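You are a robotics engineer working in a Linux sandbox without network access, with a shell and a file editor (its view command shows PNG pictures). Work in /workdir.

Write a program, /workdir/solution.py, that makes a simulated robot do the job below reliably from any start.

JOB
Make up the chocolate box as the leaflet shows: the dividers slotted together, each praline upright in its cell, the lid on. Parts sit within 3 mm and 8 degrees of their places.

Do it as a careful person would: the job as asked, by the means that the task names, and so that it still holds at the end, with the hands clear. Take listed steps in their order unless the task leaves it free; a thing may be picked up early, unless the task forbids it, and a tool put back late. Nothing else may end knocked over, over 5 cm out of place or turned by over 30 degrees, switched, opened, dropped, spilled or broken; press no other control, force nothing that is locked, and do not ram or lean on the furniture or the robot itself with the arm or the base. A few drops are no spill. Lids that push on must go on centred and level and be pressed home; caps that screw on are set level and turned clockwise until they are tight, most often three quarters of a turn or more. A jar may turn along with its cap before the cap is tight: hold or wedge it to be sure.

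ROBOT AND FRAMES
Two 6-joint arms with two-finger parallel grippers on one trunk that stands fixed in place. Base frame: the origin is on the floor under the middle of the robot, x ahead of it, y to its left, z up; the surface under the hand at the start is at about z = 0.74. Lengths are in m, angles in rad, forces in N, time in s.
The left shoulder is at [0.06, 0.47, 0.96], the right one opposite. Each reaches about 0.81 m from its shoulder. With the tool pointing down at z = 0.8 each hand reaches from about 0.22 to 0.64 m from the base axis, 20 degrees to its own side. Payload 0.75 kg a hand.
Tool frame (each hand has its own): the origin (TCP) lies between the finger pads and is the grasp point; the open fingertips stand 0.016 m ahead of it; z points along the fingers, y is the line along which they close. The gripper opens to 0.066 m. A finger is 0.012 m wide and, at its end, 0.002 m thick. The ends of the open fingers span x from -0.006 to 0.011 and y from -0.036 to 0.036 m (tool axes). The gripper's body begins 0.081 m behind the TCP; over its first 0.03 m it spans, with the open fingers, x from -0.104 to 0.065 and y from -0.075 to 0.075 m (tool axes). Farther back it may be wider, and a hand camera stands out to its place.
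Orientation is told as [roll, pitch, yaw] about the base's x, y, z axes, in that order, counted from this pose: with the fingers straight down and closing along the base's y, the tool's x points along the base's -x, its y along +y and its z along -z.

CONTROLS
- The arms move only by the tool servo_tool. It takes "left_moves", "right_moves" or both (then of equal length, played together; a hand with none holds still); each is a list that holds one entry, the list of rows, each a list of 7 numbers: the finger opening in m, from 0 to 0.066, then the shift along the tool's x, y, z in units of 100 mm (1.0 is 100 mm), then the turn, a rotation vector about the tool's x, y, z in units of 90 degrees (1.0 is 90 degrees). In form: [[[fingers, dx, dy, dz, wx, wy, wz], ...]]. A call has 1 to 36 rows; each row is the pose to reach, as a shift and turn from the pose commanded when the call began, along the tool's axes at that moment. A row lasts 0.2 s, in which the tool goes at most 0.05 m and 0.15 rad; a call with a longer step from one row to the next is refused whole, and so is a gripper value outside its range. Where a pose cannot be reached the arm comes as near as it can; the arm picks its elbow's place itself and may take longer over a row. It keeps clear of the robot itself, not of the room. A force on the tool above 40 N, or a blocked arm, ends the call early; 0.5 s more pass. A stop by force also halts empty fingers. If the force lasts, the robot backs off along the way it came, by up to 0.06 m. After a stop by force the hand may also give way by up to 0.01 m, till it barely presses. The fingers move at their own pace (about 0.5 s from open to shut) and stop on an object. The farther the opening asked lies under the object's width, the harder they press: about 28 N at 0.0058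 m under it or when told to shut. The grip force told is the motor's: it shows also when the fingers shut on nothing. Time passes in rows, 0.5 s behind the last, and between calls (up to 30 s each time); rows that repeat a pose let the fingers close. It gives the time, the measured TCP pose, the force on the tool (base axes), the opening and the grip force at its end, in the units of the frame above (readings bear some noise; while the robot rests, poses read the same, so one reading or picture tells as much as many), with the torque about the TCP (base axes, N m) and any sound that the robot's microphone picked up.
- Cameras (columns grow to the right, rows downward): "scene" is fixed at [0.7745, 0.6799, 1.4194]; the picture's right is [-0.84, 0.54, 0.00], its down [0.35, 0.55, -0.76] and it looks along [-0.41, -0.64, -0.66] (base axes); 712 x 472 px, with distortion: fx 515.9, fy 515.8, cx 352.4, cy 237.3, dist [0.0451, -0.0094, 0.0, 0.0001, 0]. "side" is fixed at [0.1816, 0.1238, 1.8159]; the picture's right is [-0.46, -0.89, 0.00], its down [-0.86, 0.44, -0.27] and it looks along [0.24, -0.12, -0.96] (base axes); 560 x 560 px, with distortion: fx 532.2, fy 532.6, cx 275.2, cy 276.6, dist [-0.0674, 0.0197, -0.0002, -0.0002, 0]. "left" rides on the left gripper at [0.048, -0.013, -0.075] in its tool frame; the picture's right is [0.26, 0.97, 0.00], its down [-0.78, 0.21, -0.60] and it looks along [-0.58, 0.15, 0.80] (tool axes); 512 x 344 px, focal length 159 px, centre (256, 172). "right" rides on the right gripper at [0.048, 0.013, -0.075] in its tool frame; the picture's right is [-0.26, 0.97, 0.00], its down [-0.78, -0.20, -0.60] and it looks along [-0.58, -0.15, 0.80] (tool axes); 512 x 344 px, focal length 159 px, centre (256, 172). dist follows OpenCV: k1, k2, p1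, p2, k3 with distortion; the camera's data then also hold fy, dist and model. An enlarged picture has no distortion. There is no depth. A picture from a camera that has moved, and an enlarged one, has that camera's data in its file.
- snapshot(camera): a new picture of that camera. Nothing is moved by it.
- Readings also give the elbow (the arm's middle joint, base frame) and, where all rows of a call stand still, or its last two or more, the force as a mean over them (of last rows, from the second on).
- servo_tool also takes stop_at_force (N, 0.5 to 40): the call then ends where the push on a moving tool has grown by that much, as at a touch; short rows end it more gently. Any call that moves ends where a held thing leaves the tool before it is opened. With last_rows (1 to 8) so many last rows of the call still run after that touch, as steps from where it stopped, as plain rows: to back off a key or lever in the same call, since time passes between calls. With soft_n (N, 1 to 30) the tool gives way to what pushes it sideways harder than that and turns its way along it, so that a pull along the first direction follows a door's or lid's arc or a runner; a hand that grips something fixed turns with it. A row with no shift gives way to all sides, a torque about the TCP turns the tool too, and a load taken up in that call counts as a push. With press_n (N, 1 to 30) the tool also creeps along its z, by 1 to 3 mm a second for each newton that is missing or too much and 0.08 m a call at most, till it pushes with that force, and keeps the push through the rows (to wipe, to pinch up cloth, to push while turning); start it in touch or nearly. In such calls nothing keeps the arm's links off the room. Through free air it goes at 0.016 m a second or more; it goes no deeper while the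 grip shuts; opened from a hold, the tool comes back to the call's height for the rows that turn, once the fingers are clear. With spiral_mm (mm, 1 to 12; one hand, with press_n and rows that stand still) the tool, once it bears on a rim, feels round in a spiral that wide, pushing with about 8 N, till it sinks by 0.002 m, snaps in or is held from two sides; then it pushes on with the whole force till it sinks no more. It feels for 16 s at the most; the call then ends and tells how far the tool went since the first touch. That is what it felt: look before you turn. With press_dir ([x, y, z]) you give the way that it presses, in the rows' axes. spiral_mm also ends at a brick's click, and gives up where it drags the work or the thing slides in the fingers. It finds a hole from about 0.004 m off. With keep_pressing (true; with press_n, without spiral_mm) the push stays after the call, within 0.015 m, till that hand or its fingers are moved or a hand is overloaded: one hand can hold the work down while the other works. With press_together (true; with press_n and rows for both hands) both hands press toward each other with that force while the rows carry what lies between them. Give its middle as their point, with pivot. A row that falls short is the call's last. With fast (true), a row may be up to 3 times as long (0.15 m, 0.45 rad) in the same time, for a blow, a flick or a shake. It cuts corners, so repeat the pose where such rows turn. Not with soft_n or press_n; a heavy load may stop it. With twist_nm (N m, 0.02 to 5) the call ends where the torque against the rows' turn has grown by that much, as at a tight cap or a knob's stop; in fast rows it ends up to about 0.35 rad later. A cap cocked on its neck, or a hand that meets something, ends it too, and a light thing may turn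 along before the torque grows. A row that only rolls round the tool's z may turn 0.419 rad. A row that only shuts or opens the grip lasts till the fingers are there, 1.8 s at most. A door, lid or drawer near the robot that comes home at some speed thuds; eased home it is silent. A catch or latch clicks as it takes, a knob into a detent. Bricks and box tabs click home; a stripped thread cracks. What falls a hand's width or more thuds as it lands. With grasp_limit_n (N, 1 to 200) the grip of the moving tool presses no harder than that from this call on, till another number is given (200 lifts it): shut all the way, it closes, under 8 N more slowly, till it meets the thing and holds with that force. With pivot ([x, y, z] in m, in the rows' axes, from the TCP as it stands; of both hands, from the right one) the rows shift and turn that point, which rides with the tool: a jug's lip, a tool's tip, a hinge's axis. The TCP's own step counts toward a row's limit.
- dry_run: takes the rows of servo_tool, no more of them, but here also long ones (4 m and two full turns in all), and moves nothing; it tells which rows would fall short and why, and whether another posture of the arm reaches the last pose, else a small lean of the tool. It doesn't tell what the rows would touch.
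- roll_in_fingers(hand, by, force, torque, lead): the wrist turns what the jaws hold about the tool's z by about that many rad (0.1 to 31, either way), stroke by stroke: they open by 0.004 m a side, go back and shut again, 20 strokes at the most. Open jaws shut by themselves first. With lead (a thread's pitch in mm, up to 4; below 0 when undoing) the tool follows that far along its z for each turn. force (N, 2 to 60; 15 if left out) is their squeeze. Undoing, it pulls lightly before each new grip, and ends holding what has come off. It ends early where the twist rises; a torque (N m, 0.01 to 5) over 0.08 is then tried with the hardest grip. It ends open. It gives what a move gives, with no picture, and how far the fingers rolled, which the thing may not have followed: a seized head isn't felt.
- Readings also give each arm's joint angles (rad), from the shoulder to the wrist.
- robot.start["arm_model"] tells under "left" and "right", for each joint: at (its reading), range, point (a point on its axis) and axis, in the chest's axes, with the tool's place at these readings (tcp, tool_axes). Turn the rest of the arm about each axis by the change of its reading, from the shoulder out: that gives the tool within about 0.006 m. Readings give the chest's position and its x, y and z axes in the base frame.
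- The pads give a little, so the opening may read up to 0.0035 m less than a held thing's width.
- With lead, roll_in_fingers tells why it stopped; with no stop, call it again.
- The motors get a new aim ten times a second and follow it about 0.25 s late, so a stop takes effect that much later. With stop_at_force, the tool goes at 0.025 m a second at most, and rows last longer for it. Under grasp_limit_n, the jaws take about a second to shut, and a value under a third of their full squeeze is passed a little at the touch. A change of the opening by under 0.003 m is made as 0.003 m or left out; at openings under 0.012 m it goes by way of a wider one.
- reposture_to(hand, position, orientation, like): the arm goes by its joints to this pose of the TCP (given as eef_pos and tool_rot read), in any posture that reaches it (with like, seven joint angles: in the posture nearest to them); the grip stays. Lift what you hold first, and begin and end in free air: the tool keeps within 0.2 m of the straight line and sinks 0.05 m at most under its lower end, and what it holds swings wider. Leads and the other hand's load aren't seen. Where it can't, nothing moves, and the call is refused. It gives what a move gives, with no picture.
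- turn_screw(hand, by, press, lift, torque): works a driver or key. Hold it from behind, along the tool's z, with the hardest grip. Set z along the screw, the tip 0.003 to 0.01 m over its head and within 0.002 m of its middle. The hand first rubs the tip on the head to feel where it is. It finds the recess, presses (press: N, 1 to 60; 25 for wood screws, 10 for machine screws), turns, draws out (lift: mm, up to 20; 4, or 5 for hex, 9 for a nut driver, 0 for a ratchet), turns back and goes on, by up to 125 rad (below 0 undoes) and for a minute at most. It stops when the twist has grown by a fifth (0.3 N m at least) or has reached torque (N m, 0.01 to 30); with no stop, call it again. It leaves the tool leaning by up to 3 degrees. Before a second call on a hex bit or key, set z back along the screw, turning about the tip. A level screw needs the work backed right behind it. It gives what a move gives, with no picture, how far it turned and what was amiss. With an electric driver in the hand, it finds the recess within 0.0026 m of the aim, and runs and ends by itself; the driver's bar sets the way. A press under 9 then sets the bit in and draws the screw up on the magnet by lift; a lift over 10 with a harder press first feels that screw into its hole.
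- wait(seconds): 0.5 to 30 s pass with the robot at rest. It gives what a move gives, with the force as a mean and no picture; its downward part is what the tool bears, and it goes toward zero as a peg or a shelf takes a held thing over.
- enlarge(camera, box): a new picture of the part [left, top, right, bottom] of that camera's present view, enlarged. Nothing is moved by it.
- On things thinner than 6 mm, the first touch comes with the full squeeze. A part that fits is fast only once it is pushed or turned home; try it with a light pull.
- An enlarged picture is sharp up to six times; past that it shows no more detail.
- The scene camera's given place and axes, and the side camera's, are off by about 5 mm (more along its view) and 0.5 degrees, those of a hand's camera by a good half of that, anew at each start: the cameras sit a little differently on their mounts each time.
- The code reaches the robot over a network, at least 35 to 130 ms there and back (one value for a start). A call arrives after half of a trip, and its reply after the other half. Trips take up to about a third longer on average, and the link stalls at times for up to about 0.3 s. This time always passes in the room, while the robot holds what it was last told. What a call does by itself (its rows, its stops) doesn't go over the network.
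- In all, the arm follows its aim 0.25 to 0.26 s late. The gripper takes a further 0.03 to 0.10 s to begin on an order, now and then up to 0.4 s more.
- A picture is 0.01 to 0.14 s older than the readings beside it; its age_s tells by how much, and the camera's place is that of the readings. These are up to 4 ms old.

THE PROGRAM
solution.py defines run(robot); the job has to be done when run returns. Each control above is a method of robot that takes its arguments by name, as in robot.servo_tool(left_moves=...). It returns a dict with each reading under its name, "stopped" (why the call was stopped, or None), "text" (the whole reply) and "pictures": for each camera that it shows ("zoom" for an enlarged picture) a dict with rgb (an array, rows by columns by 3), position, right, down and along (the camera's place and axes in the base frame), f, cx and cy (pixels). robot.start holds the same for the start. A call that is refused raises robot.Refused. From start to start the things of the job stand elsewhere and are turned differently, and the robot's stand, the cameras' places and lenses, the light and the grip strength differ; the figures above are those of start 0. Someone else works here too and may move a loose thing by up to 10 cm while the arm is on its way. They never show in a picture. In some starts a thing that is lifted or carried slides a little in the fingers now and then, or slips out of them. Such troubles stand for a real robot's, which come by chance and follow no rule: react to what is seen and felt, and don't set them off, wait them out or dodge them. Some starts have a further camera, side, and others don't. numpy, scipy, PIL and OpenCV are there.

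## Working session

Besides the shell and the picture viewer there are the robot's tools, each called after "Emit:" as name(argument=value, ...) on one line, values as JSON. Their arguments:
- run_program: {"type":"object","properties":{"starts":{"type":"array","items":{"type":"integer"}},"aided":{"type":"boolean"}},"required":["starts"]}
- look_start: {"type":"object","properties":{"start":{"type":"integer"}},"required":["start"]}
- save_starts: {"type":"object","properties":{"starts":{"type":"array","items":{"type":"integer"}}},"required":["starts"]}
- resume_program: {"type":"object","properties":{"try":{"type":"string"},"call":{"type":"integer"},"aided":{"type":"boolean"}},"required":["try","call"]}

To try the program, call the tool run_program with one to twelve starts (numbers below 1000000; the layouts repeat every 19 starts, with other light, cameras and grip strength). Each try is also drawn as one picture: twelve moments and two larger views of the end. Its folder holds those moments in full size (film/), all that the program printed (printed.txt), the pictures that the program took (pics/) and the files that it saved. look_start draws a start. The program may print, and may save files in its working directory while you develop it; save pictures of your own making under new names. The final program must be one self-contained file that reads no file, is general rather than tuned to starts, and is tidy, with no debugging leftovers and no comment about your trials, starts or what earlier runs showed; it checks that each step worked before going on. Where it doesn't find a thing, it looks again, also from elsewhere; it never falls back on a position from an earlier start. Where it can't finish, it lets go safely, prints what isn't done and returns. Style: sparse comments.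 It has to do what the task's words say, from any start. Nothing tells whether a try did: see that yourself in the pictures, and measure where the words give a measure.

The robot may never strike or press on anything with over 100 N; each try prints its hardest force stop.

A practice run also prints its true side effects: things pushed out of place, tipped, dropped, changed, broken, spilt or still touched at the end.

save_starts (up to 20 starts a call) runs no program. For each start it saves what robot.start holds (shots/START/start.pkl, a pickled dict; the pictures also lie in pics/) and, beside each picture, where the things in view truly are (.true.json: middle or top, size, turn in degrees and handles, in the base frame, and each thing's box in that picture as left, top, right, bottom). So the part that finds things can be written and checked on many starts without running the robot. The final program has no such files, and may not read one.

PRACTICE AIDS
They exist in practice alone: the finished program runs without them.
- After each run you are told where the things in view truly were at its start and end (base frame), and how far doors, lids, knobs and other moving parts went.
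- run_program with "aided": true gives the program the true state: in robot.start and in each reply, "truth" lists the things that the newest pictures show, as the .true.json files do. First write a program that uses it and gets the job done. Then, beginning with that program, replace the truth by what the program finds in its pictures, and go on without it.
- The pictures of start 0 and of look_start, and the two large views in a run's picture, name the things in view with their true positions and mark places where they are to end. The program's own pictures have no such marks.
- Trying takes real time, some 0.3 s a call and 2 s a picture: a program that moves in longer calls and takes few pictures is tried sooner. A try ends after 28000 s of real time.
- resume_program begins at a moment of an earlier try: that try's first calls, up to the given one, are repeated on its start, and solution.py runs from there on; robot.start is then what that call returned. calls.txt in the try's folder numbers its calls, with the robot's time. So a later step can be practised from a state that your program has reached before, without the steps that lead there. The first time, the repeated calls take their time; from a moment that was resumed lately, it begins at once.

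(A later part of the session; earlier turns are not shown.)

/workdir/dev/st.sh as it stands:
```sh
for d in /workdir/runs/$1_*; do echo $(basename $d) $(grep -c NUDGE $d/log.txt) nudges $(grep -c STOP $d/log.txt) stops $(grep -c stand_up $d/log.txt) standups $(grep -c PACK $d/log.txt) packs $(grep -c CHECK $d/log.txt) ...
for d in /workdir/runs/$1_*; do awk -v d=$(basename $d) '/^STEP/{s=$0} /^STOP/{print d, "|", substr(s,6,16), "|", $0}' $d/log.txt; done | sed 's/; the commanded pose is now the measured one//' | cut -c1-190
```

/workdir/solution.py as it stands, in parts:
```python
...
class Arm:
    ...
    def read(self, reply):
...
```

```bash
cd /workdir && ls && python3 build.py dev && wc -l solution.py && python3 -c "import ast;ast.parse(open('solution.py').read())" && cat src/85_lid.py
```

```text
build.py
dev
final_v1.py
pics
runs
shots
solution.py
src
src_v1
src_v10
src_v11
src_v2
src_v3
src_v4
src_v5
src_v6
src_v7
src_v8
src_v9
start0
truth.py
v
2313 lines
2313 solution.py
# ---------------------------------------------------------------- the lid

LID_PLACE = flat(0, 0, 17.5 * MM, 0)
BY_BOW = pinch(0, 0, LID_HEIGHT + 2 * MM, 0)
HANGING = (4 * MM, 1 * MM, 3 * MM, 2 * DEG, 3 * DEG, 1 * DEG)
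WIDELY = (10, 6, 3, 1.5, 1)
TWISTS = [flat(0, 0, 0, angle * DEG) for angle in (0, 7, -7, 15, -15, 180)]


def by_print(view, lid):
    """The lid's pose with the roses at its edge toward -y; the leaflet has them over the near row."""
    strip = np.array(cuboid(range(-70, 71, 2), range(-37, -27, 2), (14,))) * MM

    def redness(pose):
        pixels = view.project(pose @ strip)[None]
        return (likeness(view.colours(pixels), RED) * view.shows(pixels)).sum()

    log('print',[round(float(redness(p))) for p in both_ways(lid)])  #DBG
    return max(both_ways(lid), key=redness)


class LidStep:
    """The left hand takes the lid by its bow and presses it on, while the right hand's camera follows the box."""

    def __init__(self, table):
        self.table, self.arm = table, table.left
        self.held, self.bridge, self.on_box = BY_BOW.inv, None, False
        self.taken_at, self.failures = None, 0

    def run(self):
        for _ in range(16):
            try:
                if self.holds() and self.failures >= 2:
                    self.put_back()
                elif self.holds():
                    self.put_on()
                elif self.bridge is None:
                    self.prepare()
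                elif not self.on_box:
                    self.fetch()
                elif self.inspect():
                    return
            except Stopped:
                continue
        raise Trouble("the lid could not be put on")

    def holds(self):
        return self.arm.opening == 0 and 0.01 < self.arm.gap < 0.024

    def facing(self):
        return turned_like(self.table.box, flat(0, 0, 0, self.arm.bearing(self.table.box.p)))

    def tool(self, depth, out=0.0, tilt=0.0):
        """Holds the lid's nearest corner depth mm under the rim, out mm off the box and tilt mm below the rest."""
        box = self.facing()
        x, y = np.where((box.inv @ self.arm.chain.shoulder)[:2] > 0, 1, -1)
        corner = np.array([83 * x, 43 * y, 0]) * MM
        slant = turn([-y * tilt / 86, x * tilt / 166, 0])
        shift = np.array([out * x, out * y, -depth]) * MM + UP * RIM
        return box @ Pose(corner + shift, slant) @ Pose(-corner) @ self.held.inv

    def in_reach(self):
        return all(self.arm.can(self.tool(depth, -5), 0.595) for depth in (-45, 12))

    def watch(self, things=()):
        """The box as the right hand's camera sees it, or None."""
        table = self.table
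        pose = table.track_box(table.zoom(table.right, corners(BOX, table.box)), things)
        return pose and level(pose, TABLE)

    def sight(self, guess, sigma, others=()):
        """The lid's fit near this guess, or None; its long sides alone would fit anywhere along them."""
        fit = self.table.close_up(self.arm, LID, guess, [RED], sigma, WIDELY, others)
        if fit.share < 0.78:
            guesses = shifted(guess, range(-24, 25, 12), pitches=(0, -10, 10))
            fit = Fit.best(fit.views, LID, guesses, [RED], sigma, WIDELY, others=others)
            log('   again',fit.pose,round(fit.share,2))  #DBG
        return fit if fit.share > 0.7 else None

    def prepare(self):
        """The lid will hide the box from the left camera, so both cameras measure it beforehand."""
        table, arm = self.table, self.arm
        table.station()
        if self.in_reach():
            arm.opening = WIDE
            table.travel(arm, self.tool(-30))
            own = table.close_up(arm, BOX, level(table.box, TABLE), [RED], LEVEL, others=table.contents(table.box))
            other = self.watch()
            if own.share > 0.7 and other:
                table.box = level(own.pose, own.pose.p[2])
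                self.bridge = table.box @ other.inv
                return
        table.recover_box()

    def find(self):
        table, arm = self.table, self.arm
        arm.opening = WIDE
        for views in table.searches(arm, table.lid.p if table.lid else arm.chain.shoulder * [1, 1, 0] + [0.3, -0.08, TABLE]):
            guess = table.lid_in(views)
            if guess:
                table.visit(arm, table.viewpoint(arm, guess.p + UP * LID_HEIGHT, 0.2))
                fit = self.sight(guess, RESTING)
                if fit:
                    table.lid = by_print(*fit.views, fit.pose)
                    return
        raise Trouble("the lid is not found")

    def fetch(self):
        """Takes the lid the way round that it goes on; beyond the wrist's range, the closing fingers turn it a little."""
        table, arm = self.table, self.arm
        self.find()
        lid = table.lid @ table.box.inv @ self.facing()
        twist = next((each for each in TWISTS if all(arm.can(lid @ each @ BY_BOW + UP * up, 0.6) for up in (0, 0.05))), None)
        if twist is None:
            raise Trouble("the lid is out of reach")
        arm.opening = 0.04
        table.travel(arm, lid @ twist @ BY_BOW + UP * 0.04)
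        fit = self.sight(lid, RESTING)
        if fit:
            goal = fit.pose @ twist @ BY_BOW
            arm.line(goal + UP * 0.02, goal, step=0.008)
            arm.trim(goal, PAD, (1.5, 1, 1), 8)
            self.held, self.taken_at, self.failures = arm.pose.inv @ fit.pose @ twist, arm.pose, 0
            arm.grip(0, grasp_limit_n=200)
            log('lid gripped',arm.gap,arm.reply['left_grip_force'],self.held,round(twist.yaw/DEG),arm.q/DEG)  #DBG
            if self.holds():
                arm.line(arm.pose + UP * 0.02, arm.pose + UP * 0.07, step=0.012)
            else:
                arm.grip(0.04)

    def put_back(self):
        """Sets the lid down where it was taken, for a new grip."""
        arm = self.arm
        arm.carry(self.taken_at + UP * 0.05)
        arm.line(self.taken_at + UP * 2 * MM, step=0.006)
        arm.grip(0.04)
        arm.line(arm.pose + UP * 0.04, step=0.01)
        self.table.lid = self.taken_at @ BY_BOW.inv

    def measure(self):
        """Measures the lid in the hand and the box under it; tells whether both were seen."""
        table, arm = self.table, self.arm
        fit = self.sight(arm.pose @ self.held, HANGING)
        if fit:
            self.held = arm.pose.inv @ fit.pose
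        box = self.watch([(LID, arm.pose @ self.held)])
        log('  held',self.held)  #DBG
        if box:
            table.box = self.bridge @ box
        else:
            table.recover_box()
        return box is not None

    def put_on(self):
        """Hooks one corner over the box, draws it snug, levels the lid and presses it home."""
        table, arm = self.table, self.arm
        table.station()
        if not self.in_reach():
            return table.recover_box()
        arm.carry(self.tool(-45))
        table.lid = level(table.box, TABLE)
        if not self.measure():
            return None
        arm.line(self.tool(-6, 4.5, 8), step=0.008)
        if not self.measure():
            return None
        arm.trim(self.tool(-6, 4.5, 8), self.held.p, (1.2, 1.2, 1.5), 6)
        arm.line(self.tool(5, 4.5, 8), step=0.003)
        arm.trim(self.tool(5, 4.5, 8), self.held.p, (1.5, 1.5, 1), 4)
        log('  hooked',self.tool(5,4.5,8).inv@arm.pose,arm.force,true_lid(table))  #DBG
        home = self.tool(12.5, -5)
        arm.line(self.tool(5, -3, 8), self.tool(5, -5), home, step=0.002)
        log('  down',home.inv@arm.pose,arm.force,true_lid(table))  #DBG
        if arm.pose.p[2] - home.p[2] > 5 * MM:
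            self.failures += 1
            return arm.line(arm.pose + UP * 0.015, arm.pose + UP * 0.05, step=0.005)
        self.on_box, table.box = True, turned_like(level(home @ self.held, table.box.p[2]), table.box)
        arm.line(home + UP * -0.011, step=0.002)
        arm.send([arm.aim] * 3)
        log('  pressed',home.inv@arm.pose,arm.force,true_lid(table))  #DBG
        arm.line(home + UP * MM, step=0.004)
        arm.grip(0.034)
        return arm.line(arm.pose + UP * 0.04, step=0.01)

    def inspect(self):
        """Tells whether the lid lies level, right down on the box."""
        table, arm = self.table, self.arm
        arm.opening = WIDE
        table.visit(arm, table.viewpoint(arm, table.box.p + UP * RIM, 0.22, slant=0.3))
        home = table.box @ LID_PLACE
        lid = self.sight(home, RESTING, [(BOX, table.box)])
        log('LID',lid and (home.inv@lid.pose,round(lid.share,2)),true_lid(table))  #DBG
        self.on_box = lid is not None and abs(lid.pose.p[2] - home.p[2]) < 3 * MM and lid.pose.tilt < 2.2 * DEG
        return self.on_box
```

Emit:
run_program(starts=[197,186,205,206,207,208,209,211,212,213,214,215])

```text
start 197: the program ran to its end; ended at 1280 s after 900 calls; force stops 0; side effects: none; picture: runs/046_start197/film.png
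truly, at the start (base frame, m): chocolate box middle [0.497, 0.159, 0.755], turned -170.0 degrees; long divider middle [0.563, 0.4, 0.756], turned -89.0 degrees; short divider middle [0.492, 0.48, 0.756], turned -89.0 degrees; short divider middle [0.493, 0.36, 0.756], turned -89.0 degrees; short divider middle [0.428, 0.349, 0.756], turned -89.0 degrees; red praline middle [0.461, -0.217, 0.756], turned -42.0 degrees; gold praline middle [0.275, -0.088, 0.752], turned 93.0 degrees; blue praline middle [0.625, -0.021, 0.75], turned -8.0 degrees; white praline middle [0.558, -0.093, 0.756], turned 44.0 degrees; blue praline middle [0.404, -0.15, 0.757], turned -157.0 degrees; white praline middle [0.518, -0.24, 0.756], turned -8.0 degrees; gold praline middle [0.303, -0.133, 0.756], turned -149.0 degrees; red praline middle [0.486, -0.09, 0.756], turned -13.0 degrees; chocolate box lid middle [0.323, 0.502, 0.764], turned 88.0 degrees; chocolate box parts board middle [0.45, -0.163, 0.743], turned -87.0 degrees; chocolate box parts board middle [0.448, 0.419, 0.746], turned -89.0 degrees
truly, at the end (base frame, m): chocolate box middle [0.359, 0.071, 0.755], turned 151.0 degrees; long divider middle [0.359, 0.072, 0.753], turned -29.0 degrees; short divider middle [0.359, 0.072, 0.753], turned 61.0 degrees; short divider middle [0.395, 0.052, 0.753], turned 61.0 degrees; short divider middle [0.324, 0.091, 0.753], turned 61.0 degrees; red praline middle [0.316, 0.117, 0.753], turned 3.0 degrees; gold praline middle [0.48, -0.378, 0.773], turned 148.0 degrees; blue praline middle [0.297, 0.082, 0.754], turned -104.0 degrees; white praline middle [0.483, -0.375, 0.75], turned 20.0 degrees; blue praline middle [0.387, 0.079, 0.754], turned -140.0 degrees; white praline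 middle [0.422, 0.058, 0.753], turned 8.0 degrees; gold praline middle [0.352, 0.099, 0.753], turned -165.0 degrees; red praline middle [0.416, -0.148, 0.756], turned -29.0 degrees; chocolate box lid middle [0.322, 0.503, 0.764], turned 87.0 degrees; chocolate box parts board middle [0.446, 0.419, 0.746], turned -89.0 degrees; chocolate box parts board middle [0.45, -0.163, 0.743], turned -87.0 degrees
Stopped: a praline is not found. Not done: the pralines, checking the filling, the lid.

start 186: the program ran to its end; ended at 894 s after 757 calls; force stops 0; side effects: none; picture: runs/046_start186/film.png
truly, at the start (base frame, m): chocolate box middle [0.475, 0.146, 0.755], turned -54.0 degrees; long divider middle [0.563, 0.42, 0.756], turned -90.0 degrees; short divider middle [0.493, 0.5, 0.756], turned -90.0 degrees; short divider middle [0.493, 0.38, 0.756], turned -90.0 degrees; short divider middle [0.428, 0.37, 0.756], turned -90.0 degrees; red praline middle [0.454, -0.141, 0.756], turned -175.0 degrees; gold praline middle [0.516, -0.061, 0.756], turned -81.0 degrees; blue praline middle [0.473, -0.265, 0.757], turned 0.0 degrees; white praline middle [0.429, -0.269, 0.756], turned -166.0 degrees; blue praline middle [0.345, -0.084, 0.757], turned -169.0 degrees; white praline middle [0.567, -0.067, 0.756], turned -76.0 degrees; gold praline middle [0.314, 0.015, 0.752], turned 179.0 degrees; red praline middle [0.411, 0.004, 0.754], turned -44.0 degrees; chocolate box lid middle [0.35, 0.44, 0.765], turned -90.0 degrees; chocolate box parts board middle [0.429, -0.145, 0.743], turned -91.0 degrees; chocolate box parts board middle [0.448, 0.44, 0.746], turned -90.0 degrees
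truly, at the end (base frame, m): chocolate box middle [0.363, 0.102, 0.755], turned -24.0 degrees; long divider middle [0.364, 0.101, 0.753], turned -24.0 degrees; short divider middle [0.4, 0.085, 0.753], turned -114.0 degrees; short divider middle [0.364, 0.101, 0.753], turned 66.0 degrees; short divider middle [0.328, 0.118, 0.753], turned 66.0 degrees; red praline middle [0.315, 0.143, 0.753], turned -140.0 degrees; gold praline middle [0.353, 0.129, 0.753], turned -61.0 degrees; blue praline middle [0.39, 0.112, 0.754], turned 51.0 degrees; white praline middle [0.337, 0.091, 0.753], turned -129.0 degrees; blue praline middle [0.3, 0.108, 0.754], turned -141.0 degrees; white praline middle [0.427, 0.096, 0.753], turned -70.0 degrees; gold praline middle [0.374, 0.077, 0.753], turned 157.0 degrees; red praline middle [0.411, 0.058, 0.753], turned -98.0 degrees; chocolate box lid middle [0.362, 0.102, 0.776], turned -24.0 degrees; chocolate box parts board middle [0.45, 0.44, 0.746], turned -90.0 degrees; chocolate box parts board middle [0.429, -0.145, 0.743], turned -91.0 degrees
The chocolate box is made up.

start 205: the program ran to its end; ended at 901 s after 757 calls; force stops 0; side effects: none; picture: runs/046_start205/film.png
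truly, at the start (base frame, m): chocolate box middle [0.475, 0.146, 0.755], turned -54.0 degrees; long divider middle [0.563, 0.42, 0.756], turned -90.0 degrees; short divider middle [0.493, 0.5, 0.756], turned -90.0 degrees; short divider middle [0.493, 0.38, 0.756], turned -90.0 degrees; short divider middle [0.428, 0.37, 0.756], turned -90.0 degrees; red praline middle [0.454, -0.141, 0.756], turned -175.0 degrees; gold praline middle [0.516, -0.061, 0.756], turned -81.0 degrees; blue praline middle [0.473, -0.265, 0.757], turned 0.0 degrees; white praline middle [0.429, -0.269, 0.756], turned -166.0 degrees; blue praline middle [0.345, -0.084, 0.757], turned -169.0 degrees; white praline middle [0.567, -0.066, 0.756], turned -76.0 degrees; gold praline middle [0.314, 0.015, 0.752], turned 179.0 degrees; red praline middle [0.411, 0.004, 0.754], turned -44.0 degrees; chocolate box lid middle [0.35, 0.44, 0.765], turned -90.0 degrees; chocolate box parts board middle [0.429, -0.145, 0.743], turned -91.0 degrees; chocolate box parts board middle [0.448, 0.44, 0.746], turned -90.0 degrees
truly, at the end (base frame, m): chocolate box middle [0.351, 0.09, 0.755], turned -44.0 degrees; long divider middle [0.351, 0.091, 0.753], turned -44.0 degrees; short divider middle [0.38, 0.063, 0.753], turned -134.0 degrees; short divider middle [0.351, 0.091, 0.753], turned 45.0 degrees; short divider middle [0.323, 0.118, 0.753], turned 46.0 degrees; red praline middle [0.321, 0.146, 0.753], turned -162.0 degrees; gold praline middle [0.351, 0.118, 0.753], turned -81.0 degrees; blue praline middle [0.379, 0.09, 0.754], turned 15.0 degrees; white praline middle [0.408, 0.063, 0.753], turned -150.0 degrees; blue praline middle [0.294, 0.116, 0.754], turned -153.0 degrees; white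 praline middle [0.323, 0.09, 0.753], turned -60.0 degrees; gold praline middle [0.352, 0.062, 0.753], turned 136.0 degrees; red praline middle [0.381, 0.034, 0.753], turned -118.0 degrees; chocolate box lid middle [0.351, 0.09, 0.776], turned -44.0 degrees; chocolate box parts board middle [0.447, 0.44, 0.746], turned -90.0 degrees; chocolate box parts board middle [0.427, -0.147, 0.743], turned -91.0 degrees
The chocolate box is made up.

start 206: the program ran to its end; ended at 762 s after 621 calls; force stops 0; side effects: none; picture: runs/046_start206/film.png
truly, at the start (base frame, m): chocolate box middle [0.522, 0.086, 0.755], turned 147.0 degrees; long divider middle [0.551, 0.313, 0.756], turned -99.0 degrees; short divider middle [0.494, 0.403, 0.756], turned -99.0 degrees; short divider middle [0.475, 0.285, 0.756], turned -99.0 degrees; short divider middle [0.409, 0.285, 0.756], turned -99.0 degrees; red praline middle [0.496, -0.109, 0.756], turned -31.0 degrees; gold praline middle [0.403, -0.293, 0.756], turned 30.0 degrees; blue praline middle [0.426, -0.34, 0.757], turned -130.0 degrees; white praline middle [0.308, -0.102, 0.756], turned -29.0 degrees; blue praline middle [0.448, -0.207, 0.757], turned 30.0 degrees; white praline middle [0.52, -0.225, 0.756], turned -176.0 degrees; gold praline middle [0.528, -0.271, 0.756], turned 79.0 degrees; red praline middle [0.574, -0.297, 0.756], turned 78.0 degrees; chocolate box lid middle [0.382, 0.475, 0.765], turned -135.0 degrees; chocolate box parts board middle [0.455, -0.225, 0.743], turned -87.0 degrees; chocolate box leaflet middle [0.742, 0.03, 0.873], turned -93.0 degrees
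truly, at the end (base frame, m): chocolate box middle [0.315, 0.024, 0.755], turned 90.0 degrees; long divider middle [0.315, 0.024, 0.753], turned -90.0 degrees; short divider middle [0.315, 0.024, 0.753], turned -1.0 degrees; short divider middle [0.315, -0.016, 0.753], turned 180.0 degrees; short divider middle [0.315, 0.065, 0.753], turned -180.0 degrees; red praline middle [0.295, -0.036, 0.753], turned -31.0 degrees; gold praline middle [0.336, 0.044, 0.753], turned 41.0 degrees; blue praline middle [0.335, 0.003, 0.754], turned -101.0 degrees; white praline middle [0.336, -0.037, 0.753], turned -44.0 degrees; blue praline middle [0.296, 0.084, 0.754], turned 105.0 degrees; white praline middle [0.296, 0.045, 0.753], turned 173.0 degrees; gold praline middle [0.296, 0.004, 0.753], turned 92.0 degrees; red praline middle [0.336, 0.084, 0.753], turned 121.0 degrees; chocolate box lid middle [0.314, 0.025, 0.776], turned -90.0 degrees; chocolate box parts board middle [0.439, 0.352, 0.746], turned -99.0 degrees; chocolate box parts board middle [0.455, -0.225, 0.743], turned -87.0 degrees
The chocolate box is made up.

start 207: the program ran to its end; ended at 712 s after 587 calls; force stops 0; side effects: none; picture: runs/046_start207/film.png
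truly, at the start (base frame, m): chocolate box middle [0.468, 0.045, 0.755], turned -76.0 degrees; long divider middle [0.515, 0.274, 0.756], turned -90.0 degrees; short divider middle [0.444, 0.354, 0.756], turned -90.0 degrees; short divider middle [0.445, 0.234, 0.756], turned -90.0 degrees; short divider middle [0.381, 0.223, 0.756], turned -90.0 degrees; red praline middle [0.391, -0.405, 0.756], turned -91.0 degrees; gold praline middle [0.355, -0.149, 0.756], turned 134.0 degrees; blue praline middle [0.391, -0.323, 0.757], turned 24.0 degrees; white praline middle [0.269, -0.178, 0.756], turned -49.0 degrees; blue praline middle [0.501, -0.304, 0.757], turned -111.0 degrees; white praline middle [0.466, -0.378, 0.756], turned -84.0 degrees; gold praline middle [0.522, -0.177, 0.756], turned -111.0 degrees; red praline middle [0.454, -0.214, 0.756], turned -31.0 degrees; chocolate box lid middle [0.373, 0.399, 0.765], turned 83.0 degrees; chocolate box parts board middle [0.4, 0.293, 0.746], turned -90.0 degrees; chocolate box parts board middle [0.396, -0.278, 0.743], turned -93.0 degrees
truly, at the end (base frame, m): chocolate box middle [0.296, 0.03, 0.755], turned -68.0 degrees; long divider middle [0.297, 0.03, 0.753], turned -68.0 degrees; short divider middle [0.282, 0.066, 0.753], turned 22.0 degrees; short divider middle [0.312, -0.008, 0.753], turned 22.0 degrees; short divider middle [0.297, 0.03, 0.753], turned 22.0 degrees; red praline middle [0.293, 0.094, 0.753], turned -24.0 degrees; gold praline middle [0.309, 0.056, 0.753], turned 157.0 degrees; blue praline middle [0.324, 0.018, 0.754], turned 54.0 degrees; white praline middle [0.34, -0.019, 0.753], turned -41.0 degrees; blue praline middle [0.257, 0.077, 0.754], turned 1.0 degrees; white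 praline middle [0.27, 0.041, 0.753], turned -35.0 degrees; gold praline middle [0.287, 0.004, 0.753], turned -73.0 degrees; red praline middle [0.301, -0.033, 0.753], turned 6.0 degrees; chocolate box lid middle [0.296, 0.031, 0.776], turned -68.0 degrees; chocolate box parts board middle [0.399, 0.294, 0.746], turned -89.0 degrees; chocolate box parts board middle [0.396, -0.278, 0.743], turned -93.0 degrees
The chocolate box is made up.

start 208: the program ran to its end; ended at 798 s after 623 calls; force stops 0; side effects: none; picture: runs/046_start208/film.png
truly, at the start (base frame, m): chocolate box middle [0.489, 0.162, 0.755], turned 78.0 degrees; long divider middle [0.556, 0.43, 0.756], turned -89.0 degrees; short divider middle [0.485, 0.509, 0.756], turned -89.0 degrees; short divider middle [0.487, 0.389, 0.756], turned -89.0 degrees; short divider middle [0.422, 0.378, 0.756], turned -89.0 degrees; red praline middle [0.383, -0.045, 0.756], turned 37.0 degrees; gold praline middle [0.434, -0.232, 0.756], turned 74.0 degrees; blue praline middle [0.53, -0.025, 0.757], turned 117.0 degrees; white praline middle [0.469, -0.029, 0.756], turned -58.0 degrees; blue praline middle [0.322, 0.029, 0.75], turned -91.0 degrees; white praline middle [0.333, -0.275, 0.756], turned 135.0 degrees; gold praline middle [0.557, -0.154, 0.756], turned -17.0 degrees; red praline middle [0.443, 0.01, 0.75], turned 117.0 degrees; chocolate box lid middle [0.34, 0.374, 0.765], turned -101.0 degrees; chocolate box parts board middle [0.441, 0.448, 0.746], turned -89.0 degrees; chocolate box parts board middle [0.423, -0.144, 0.743], turned -91.0 degrees
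truly, at the end (base frame, m): chocolate box middle [0.363, 0.088, 0.755], turned 150.0 degrees; long divider middle [0.364, 0.088, 0.753], turned -30.0 degrees; short divider middle [0.398, 0.067, 0.753], turned -120.0 degrees; short divider middle [0.364, 0.087, 0.753], turned 60.0 degrees; short divider middle [0.329, 0.107, 0.753], turned 60.0 degrees; red praline middle [0.321, 0.133, 0.753], turned 53.0 degrees; gold praline middle [0.356, 0.116, 0.753], turned 105.0 degrees; blue praline middle [0.391, 0.094, 0.754], turned 134.0 degrees; white praline middle [0.337, 0.081, 0.753], turned -44.0 degrees; blue praline middle [0.302, 0.1, 0.754], turned 90.0 degrees; white praline middle [0.424, 0.075, 0.753], turned 120.0 degrees; gold praline middle [0.371, 0.061, 0.753], turned 13.0 degrees; red praline middle [0.405, 0.04, 0.753], turned 74.0 degrees; chocolate box lid middle [0.363, 0.087, 0.776], turned -30.0 degrees; chocolate box parts board middle [0.445, 0.448, 0.746], turned -89.0 degrees; chocolate box parts board middle [0.423, -0.145, 0.743], turned -92.0 degrees
The chocolate box is made up.

start 209: the program ran to its end; ended at 762 s after 618 calls; force stops 0; side effects: none; picture: runs/046_start209/film.png
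truly, at the start (base frame, m): chocolate box middle [0.457, 0.015, 0.755], turned -112.0 degrees; long divider middle [0.558, 0.288, 0.756], turned -102.0 degrees; short divider middle [0.506, 0.38, 0.756], turned -102.0 degrees; short divider middle [0.481, 0.263, 0.756], turned -102.0 degrees; short divider middle [0.416, 0.267, 0.756], turned -102.0 degrees; red praline middle [0.374, -0.179, 0.756], turned -118.0 degrees; gold praline middle [0.29, -0.15, 0.753], turned -178.0 degrees; blue praline middle [0.31, -0.216, 0.757], turned -153.0 degrees; white praline middle [0.507, -0.338, 0.756], turned 77.0 degrees; blue praline middle [0.583, -0.22, 0.757], turned -34.0 degrees; white praline middle [0.521, -0.279, 0.756], turned 93.0 degrees; gold praline middle [0.326, -0.328, 0.756], turned 179.0 degrees; red praline middle [0.418, -0.289, 0.756], turned 136.0 degrees; chocolate box lid middle [0.354, 0.351, 0.765], turned -102.0 degrees; chocolate box parts board middle [0.456, -0.265, 0.743], turned -77.0 degrees; chocolate box parts board middle [0.45, 0.331, 0.746], turned -102.0 degrees
truly, at the end (base frame, m): chocolate box middle [0.322, 0.02, 0.755], turned -90.0 degrees; long divider middle [0.322, 0.021, 0.753], turned -90.0 degrees; short divider middle [0.322, 0.02, 0.753], turned 0.0 degrees; short divider middle [0.322, -0.019, 0.753], turned 180.0 degrees; short divider middle [0.322, 0.061, 0.753], turned -180.0 degrees; red praline middle [0.303, -0.04, 0.753], turned -119.0 degrees; gold praline middle [0.303, 0.001, 0.753], turned 128.0 degrees; blue praline middle [0.343, 0.001, 0.754], turned -153.0 degrees; white praline middle [0.342, -0.038, 0.753], turned 108.0 degrees; blue praline middle [0.302, 0.081, 0.754], turned 37.0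 degrees; white praline middle [0.303, 0.041, 0.753], turned 108.0 degrees; gold praline middle [0.342, 0.041, 0.753], turned -171.0 degrees; red praline middle [0.342, 0.082, 0.753], turned 165.0 degrees; chocolate box lid middle [0.321, 0.02, 0.776], turned -90.0 degrees; chocolate box parts board middle [0.448, 0.331, 0.746], turned -102.0 degrees; chocolate box parts board middle [0.456, -0.265, 0.743], turned -77.0 degrees
The chocolate box is made up.

start 211: the program ran to its end; ended at 821 s after 680 calls; force stops 0; side effects: none; picture: runs/046_start211/film.png
truly, at the start (base frame, m): chocolate box middle [0.465, 0.044, 0.755], turned -91.0 degrees; long divider middle [0.55, 0.292, 0.756], turned -90.0 degrees; short divider middle [0.48, 0.373, 0.756], turned -90.0 degrees; short divider middle [0.479, 0.253, 0.756], turned -90.0 degrees; short divider middle [0.414, 0.243, 0.756], turned -90.0 degrees; red praline middle [0.318, -0.335, 0.756], turned 123.0 degrees; gold praline middle [0.449, -0.388, 0.753], turned -113.0 degrees; blue praline middle [0.52, -0.281, 0.757], turned -40.0 degrees; white praline middle [0.332, -0.274, 0.756], turned 103.0 degrees; blue praline middle [0.396, -0.355, 0.757], turned -33.0 degrees; white praline middle [0.313, -0.232, 0.756], turned -174.0 degrees; gold praline middle [0.435, -0.196, 0.756], turned -34.0 degrees; red praline middle [0.586, -0.277, 0.756], turned 94.0 degrees; chocolate box lid middle [0.312, 0.249, 0.764], turned 93.0 degrees; chocolate box parts board middle [0.448, -0.24, 0.743], turned -90.0 degrees; chocolate box parts board middle [0.435, 0.313, 0.746], turned -90.0 degrees
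truly, at the end (base frame, m): chocolate box middle [0.313, 0.028, 0.755], turned -90.0 degrees; long divider middle [0.313, 0.028, 0.753], turned -91.0 degrees; short divider middle [0.313, 0.028, 0.753], turned 180.0 degrees; short divider middle [0.312, -0.012, 0.754], turned 180.0 degrees; short divider middle [0.313, 0.068, 0.753], turned -180.0 degrees; red praline middle [0.333, 0.087, 0.753], turned -177.0 degrees; gold praline middle [0.293, 0.007, 0.753], turned -154.0 degrees; blue praline middle [0.293, 0.087, 0.754], turned 34.0 degrees; white praline middle [0.331, -0.034, 0.753], turned 118.0 degrees; blue praline middle [0.333, 0.007, 0.754], turned -2.0 degrees; white praline middle [0.293, 0.048, 0.753], turned 170.0 degrees; gold praline middle [0.333, 0.046, 0.753], turned -20.0 degrees; red praline middle [0.293, -0.032, 0.753], turned 153.0 degrees; chocolate box lid middle [0.313, 0.027, 0.776], turned -90.0 degrees; chocolate box parts board middle [0.437, 0.313, 0.746], turned -90.0 degrees; chocolate box parts board middle [0.448, -0.24, 0.743], turned -90.0 degrees
The chocolate box is made up.

start 212: the program ran to its end; ended at 913 s after 693 calls; force stops 0; side effects: none; picture: runs/046_start212/film.png
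truly, at the start (base frame, m): chocolate box middle [0.515, 0.121, 0.755], turned 157.0 degrees; long divider middle [0.574, 0.383, 0.756], turned -86.0 degrees; short divider middle [0.499, 0.457, 0.756], turned -86.0 degrees; short divider middle [0.507, 0.338, 0.756], turned -86.0 degrees; short divider middle [0.443, 0.323, 0.756], turned -86.0 degrees; red praline middle [0.27, -0.236, 0.751], turned 93.0 degrees; gold praline middle [0.491, -0.261, 0.756], turned 99.0 degrees; blue praline middle [0.329, -0.06, 0.757], turned -134.0 degrees; white praline middle [0.466, -0.023, 0.75], turned -46.0 degrees; blue praline middle [0.56, -0.239, 0.757], turned 115.0 degrees; white praline middle [0.394, -0.108, 0.756], turned 106.0 degrees; gold praline middle [0.41, -0.236, 0.756], turned -143.0 degrees; red praline middle [0.367, -0.323, 0.756], turned 57.0 degrees; chocolate box lid middle [0.36, 0.387, 0.765], turned -86.0 degrees; chocolate box parts board middle [0.451, -0.199, 0.743], turned -95.0 degrees; chocolate box parts board middle [0.458, 0.394, 0.746], turned -86.0 degrees
truly, at the end (base frame, m): chocolate box middle [0.362, 0.057, 0.755], turned 149.0 degrees; long divider middle [0.362, 0.057, 0.753], turned -30.0 degrees; short divider middle [0.362, 0.057, 0.753], turned 58.0 degrees; short divider middle [0.397, 0.037, 0.753], turned 59.0 degrees; short divider middle [0.327, 0.077, 0.754], turned 60.0 degrees; red praline middle [0.403, 0.01, 0.753], turned 118.0 degrees; gold praline middle [0.369, 0.03, 0.753], turned 130.0 degrees; blue praline middle [0.388, 0.063, 0.754], turned -133.0 degrees; white praline middle [0.334, 0.05, 0.753], turned -46.0 degrees; blue praline middle [0.3, 0.07, 0.754], turned 175.0 degrees; white praline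 middle [0.423, 0.044, 0.753], turned 107.0 degrees; gold praline middle [0.355, 0.084, 0.753], turned -112.0 degrees; red praline middle [0.319, 0.104, 0.753], turned 88.0 degrees; chocolate box lid middle [0.361, 0.057, 0.776], turned -31.0 degrees; chocolate box parts board middle [0.451, 0.394, 0.746], turned -86.0 degrees; chocolate box parts board middle [0.451, -0.199, 0.743], turned -95.0 degrees
The chocolate box is made up.

start 213: the program ran to its end; ended at 709 s after 608 calls; force stops 0; side effects: none; picture: runs/046_start213/film.png
truly, at the start (base frame, m): chocolate box middle [0.498, 0.15, 0.755], turned 138.0 degrees; long divider middle [0.539, 0.391, 0.756], turned -93.0 degrees; short divider middle [0.473, 0.474, 0.756], turned -93.0 degrees; short divider middle [0.467, 0.354, 0.756], turned -93.0 degrees; short divider middle [0.402, 0.348, 0.756], turned -93.0 degrees; red praline middle [0.33, -0.011, 0.756], turned 171.0 degrees; gold praline middle [0.404, -0.213, 0.756], turned -50.0 degrees; blue praline middle [0.594, -0.226, 0.757], turned 154.0 degrees; white praline middle [0.414, -0.277, 0.756], turned -54.0 degrees; blue praline middle [0.459, -0.21, 0.757], turned -151.0 degrees; white praline middle [0.39, -0.005, 0.756], turned 64.0 degrees; gold praline middle [0.595, -0.165, 0.756], turned 29.0 degrees; red praline middle [0.544, -0.14, 0.756], turned 108.0 degrees; chocolate box lid middle [0.363, 0.488, 0.765], turned -29.0 degrees; chocolate box parts board middle [0.459, -0.148, 0.743], turned -97.0 degrees; chocolate box parts board middle [0.425, 0.417, 0.746], turned -93.0 degrees
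truly, at the end (base frame, m): chocolate box middle [0.379, 0.08, 0.755], turned 151.0 degrees; long divider middle [0.379, 0.081, 0.753], turned -29.0 degrees; short divider middle [0.379, 0.08, 0.753], turned -119.0 degrees; short divider middle [0.344, 0.1, 0.753], turned 61.0 degrees; short divider middle [0.414, 0.061, 0.753], turned 61.0 degrees; red praline middle [0.337, 0.126, 0.753], turned -174.0 degrees; gold praline middle [0.372, 0.108, 0.753], turned -3.0 degrees; blue praline middle [0.318, 0.092, 0.754], turned -159.0 degrees; white praline middle [0.442, 0.068, 0.753], turned -23.0 degrees; blue praline middle [0.408, 0.089, 0.754], turned -134.0 degrees; white praline middle [0.352, 0.073, 0.753], turned 67.0 degrees; gold praline middle [0.388, 0.054, 0.753], turned 57.0 degrees; red praline middle [0.422, 0.032, 0.753], turned 124.0 degrees; chocolate box lid middle [0.379, 0.08, 0.776], turned -29.0 degrees; chocolate box parts board middle [0.426, 0.417, 0.746], turned -93.0 degrees; chocolate box parts board middle [0.459, -0.148, 0.743], turned -97.0 degrees
The chocolate box is made up.

start 214: the program ran to its end; ended at 851 s after 682 calls; force stops 0; side effects: none; picture: runs/046_start214/film.png
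truly, at the start (base frame, m): chocolate box middle [0.491, 0.096, 0.755], turned -26.0 degrees; long divider middle [0.571, 0.342, 0.756], turned -87.0 degrees; short divider middle [0.497, 0.417, 0.756], turned -87.0 degrees; short divider middle [0.504, 0.298, 0.756], turned -87.0 degrees; short divider middle [0.44, 0.284, 0.756], turned -87.0 degrees; red praline middle [0.36, -0.317, 0.756], turned -16.0 degrees; gold praline middle [0.561, -0.235, 0.756], turned -120.0 degrees; blue praline middle [0.465, -0.129, 0.757], turned 67.0 degrees; white praline middle [0.597, -0.032, 0.75], turned 165.0 degrees; blue praline middle [0.448, -0.336, 0.757], turned 11.0 degrees; white praline middle [0.573, -0.172, 0.756], turned 21.0 degrees; gold praline middle [0.467, -0.278, 0.756], turned -116.0 degrees; red praline middle [0.3, -0.324, 0.756], turned -123.0 degrees; chocolate box lid middle [0.374, 0.418, 0.765], turned -174.0 degrees; chocolate box parts board middle [0.443, -0.208, 0.743], turned -91.0 degrees; chocolate box parts board middle [0.455, 0.355, 0.746], turned -87.0 degrees
truly, at the end (base frame, m): chocolate box middle [0.311, 0.024, 0.755], turned -92.0 degrees; long divider middle [0.311, 0.024, 0.753], turned -92.0 degrees; short divider middle [0.311, 0.025, 0.753], turned 179.0 degrees; short divider middle [0.31, -0.016, 0.753], turned 179.0 degrees; short divider middle [0.312, 0.064, 0.753], turned -179.0 degrees; red praline middle [0.29, -0.035, 0.753], turned -2.0 degrees; gold praline middle [0.292, 0.006, 0.753], turned -101.0 degrees; blue praline middle [0.294, 0.086, 0.754], turned 125.0 degrees; white praline middle [0.293, 0.045, 0.753], turned 104.0 degrees; blue praline middle [0.33, 0.004, 0.754], turned 39.0 degrees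; white praline middle [0.33, -0.035, 0.753], turned 50.0 degrees; gold praline middle [0.332, 0.046, 0.753], turned -103.0 degrees; red praline middle [0.332, 0.084, 0.753], turned -64.0 degrees; chocolate box lid middle [0.31, 0.025, 0.776], turned -92.0 degrees; chocolate box parts board middle [0.453, 0.355, 0.746], turned -87.0 degrees; chocolate box parts board middle [0.443, -0.208, 0.743], turned -91.0 degrees
The chocolate box is made up.

start 215: the program ran to its end; ended at 937 s after 746 calls; force stops 0; side effects: none; picture: runs/046_start215/film.png
truly, at the start (base frame, m): chocolate box middle [0.502, 0.14, 0.755], turned -114.0 degrees; long divider middle [0.613, 0.37, 0.756], turned -90.0 degrees; short divider middle [0.543, 0.45, 0.756], turned -90.0 degrees; short divider middle [0.543, 0.33, 0.756], turned -90.0 degrees; short divider middle [0.478, 0.32, 0.756], turned -90.0 degrees; red praline middle [0.537, -0.17, 0.756], turned 89.0 degrees; gold praline middle [0.356, -0.039, 0.753], turned -109.0 degrees; blue praline middle [0.339, -0.269, 0.755], turned 108.0 degrees; white praline middle [0.6, -0.213, 0.756], turned -158.0 degrees; blue praline middle [0.362, -0.186, 0.757], turned -68.0 degrees; white praline middle [0.46, -0.158, 0.756], turned -105.0 degrees; gold praline middle [0.659, -0.154, 0.753], turned 170.0 degrees; red praline middle [0.483, -0.337, 0.754], turned -6.0 degrees; chocolate box lid middle [0.399, 0.379, 0.765], turned 91.0 degrees; chocolate box parts board middle [0.498, -0.19, 0.743], turned -90.0 degrees; chocolate box parts board middle [0.498, 0.39, 0.746], turned -90.0 degrees
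truly, at the end (base frame, m): chocolate box middle [0.414, 0.091, 0.755], turned -30.0 degrees; long divider middle [0.415, 0.091, 0.753], turned -30.0 degrees; short divider middle [0.415, 0.091, 0.753], turned 61.0 degrees; short divider middle [0.45, 0.071, 0.754], turned 60.0 degrees; short divider middle [0.38, 0.111, 0.753], turned 59.0 degrees; red praline middle [0.372, 0.138, 0.753], turned 135.0 degrees; gold praline middle [0.408, 0.118, 0.753], turned -95.0 degrees; blue praline middle [0.353, 0.103, 0.754], turned 166.0 degrees; white praline middle [0.387, 0.084, 0.753], turned -127.0 degrees; blue praline middle [0.443, 0.099, 0.754], turned -37.0 degrees; white praline middle [0.477, 0.08, 0.753], turned -120.0 degrees; gold praline middle [0.422, 0.065, 0.753], turned -152.0 degrees; red praline middle [0.456, 0.043, 0.753], turned -65.0 degrees; chocolate box lid middle [0.414, 0.091, 0.776], turned -30.0 degrees; chocolate box parts board middle [0.502, 0.39, 0.746], turned -90.0 degrees; chocolate box parts board middle [0.498, -0.19, 0.743], turned -90.0 degrees
The chocolate box is made up.
```

```bash
cd /workdir && bash dev/st.sh 046; grep -n "" runs/046_start197/printed.txt | sed -n 1,400p | cut -c1-220 | tail -190
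```

```text
046_start186 1 nudges 1 stops 3 standups 9 packs 5 checks 1 lid 1 carry 5 pinched 0 squared
046_start197 0 nudges 2 stops 5 standups 6 packs 4 checks 0 lid 1 carry 4 pinched 0 squared
046_start205 2 nudges 0 stops 2 standups 9 packs 4 checks 1 lid 1 carry 4 pinched 0 squared
046_start206 0 nudges 0 stops 0 standups 10 packs 5 checks 1 lid 1 carry 5 pinched 0 squared
046_start207 1 nudges 1 stops 0 standups 8 packs 4 checks 1 lid 2 carry 4 pinched 0 squared
046_start208 0 nudges 0 stops 2 standups 8 packs 4 checks 1 lid 1 carry 4 pinched 0 squared
046_start209 0 nudges 0 stops 1 standups 8 packs 5 checks 1 lid 1 carry 5 pinched 0 squared
046_start211 0 nudges 0 stops 1 standups 8 packs 5 checks 1 lid 1 carry 5 pinched 0 squared
046_start212 0 nudges 0 stops 4 standups 8 packs 5 checks 1 lid 1 carry 5 pinched 0 squared
046_start213 0 nudges 0 stops 0 standups 9 packs 4 checks 1 lid 1 carry 4 pinched 0 squared
046_start214 0 nudges 0 stops 2 standups 8 packs 5 checks 1 lid 1 carry 5 pinched 1 squared
046_start215 0 nudges 0 stops 3 standups 8 packs 6 checks 1 lid 1 carry 6 pinched 0 squared
046_start186 | the pralines 443 | STOP right stopped in row 5 (right hand): the held thing left the tool [2.4 2.4 0.1] 583.3 <[343.4  10.  822. ] [-91.8 134.5  16. ]>
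046_start197 | the pralines 535 | STOP right stopped in row 14 (right hand): the held thing left the tool [-3.4 -1.2  0. ] 694.3 <[ 439.4 -157.5  777.2] [  52.  -154.3   -6.1]>
046_start197 | the pralines 535 | STOP right stopped in row 3 (right hand): the held thing left the tool [ 2.5  1.2 -0.9] 816.4 <[ 481.9 -377.1  793.5] [-22.5 168.    3.1]>
046_start207 | bringing the box | STOP left stopped in row 10 (left hand): the held thing left the tool [-3.3  5.8  0.3] 231.0 <[303.6  35.8 788.9] [101.2 143.4  -4.7]>
1:Stopped: a praline is not found. Not done: the pralines, checking the filling, the lid.
```

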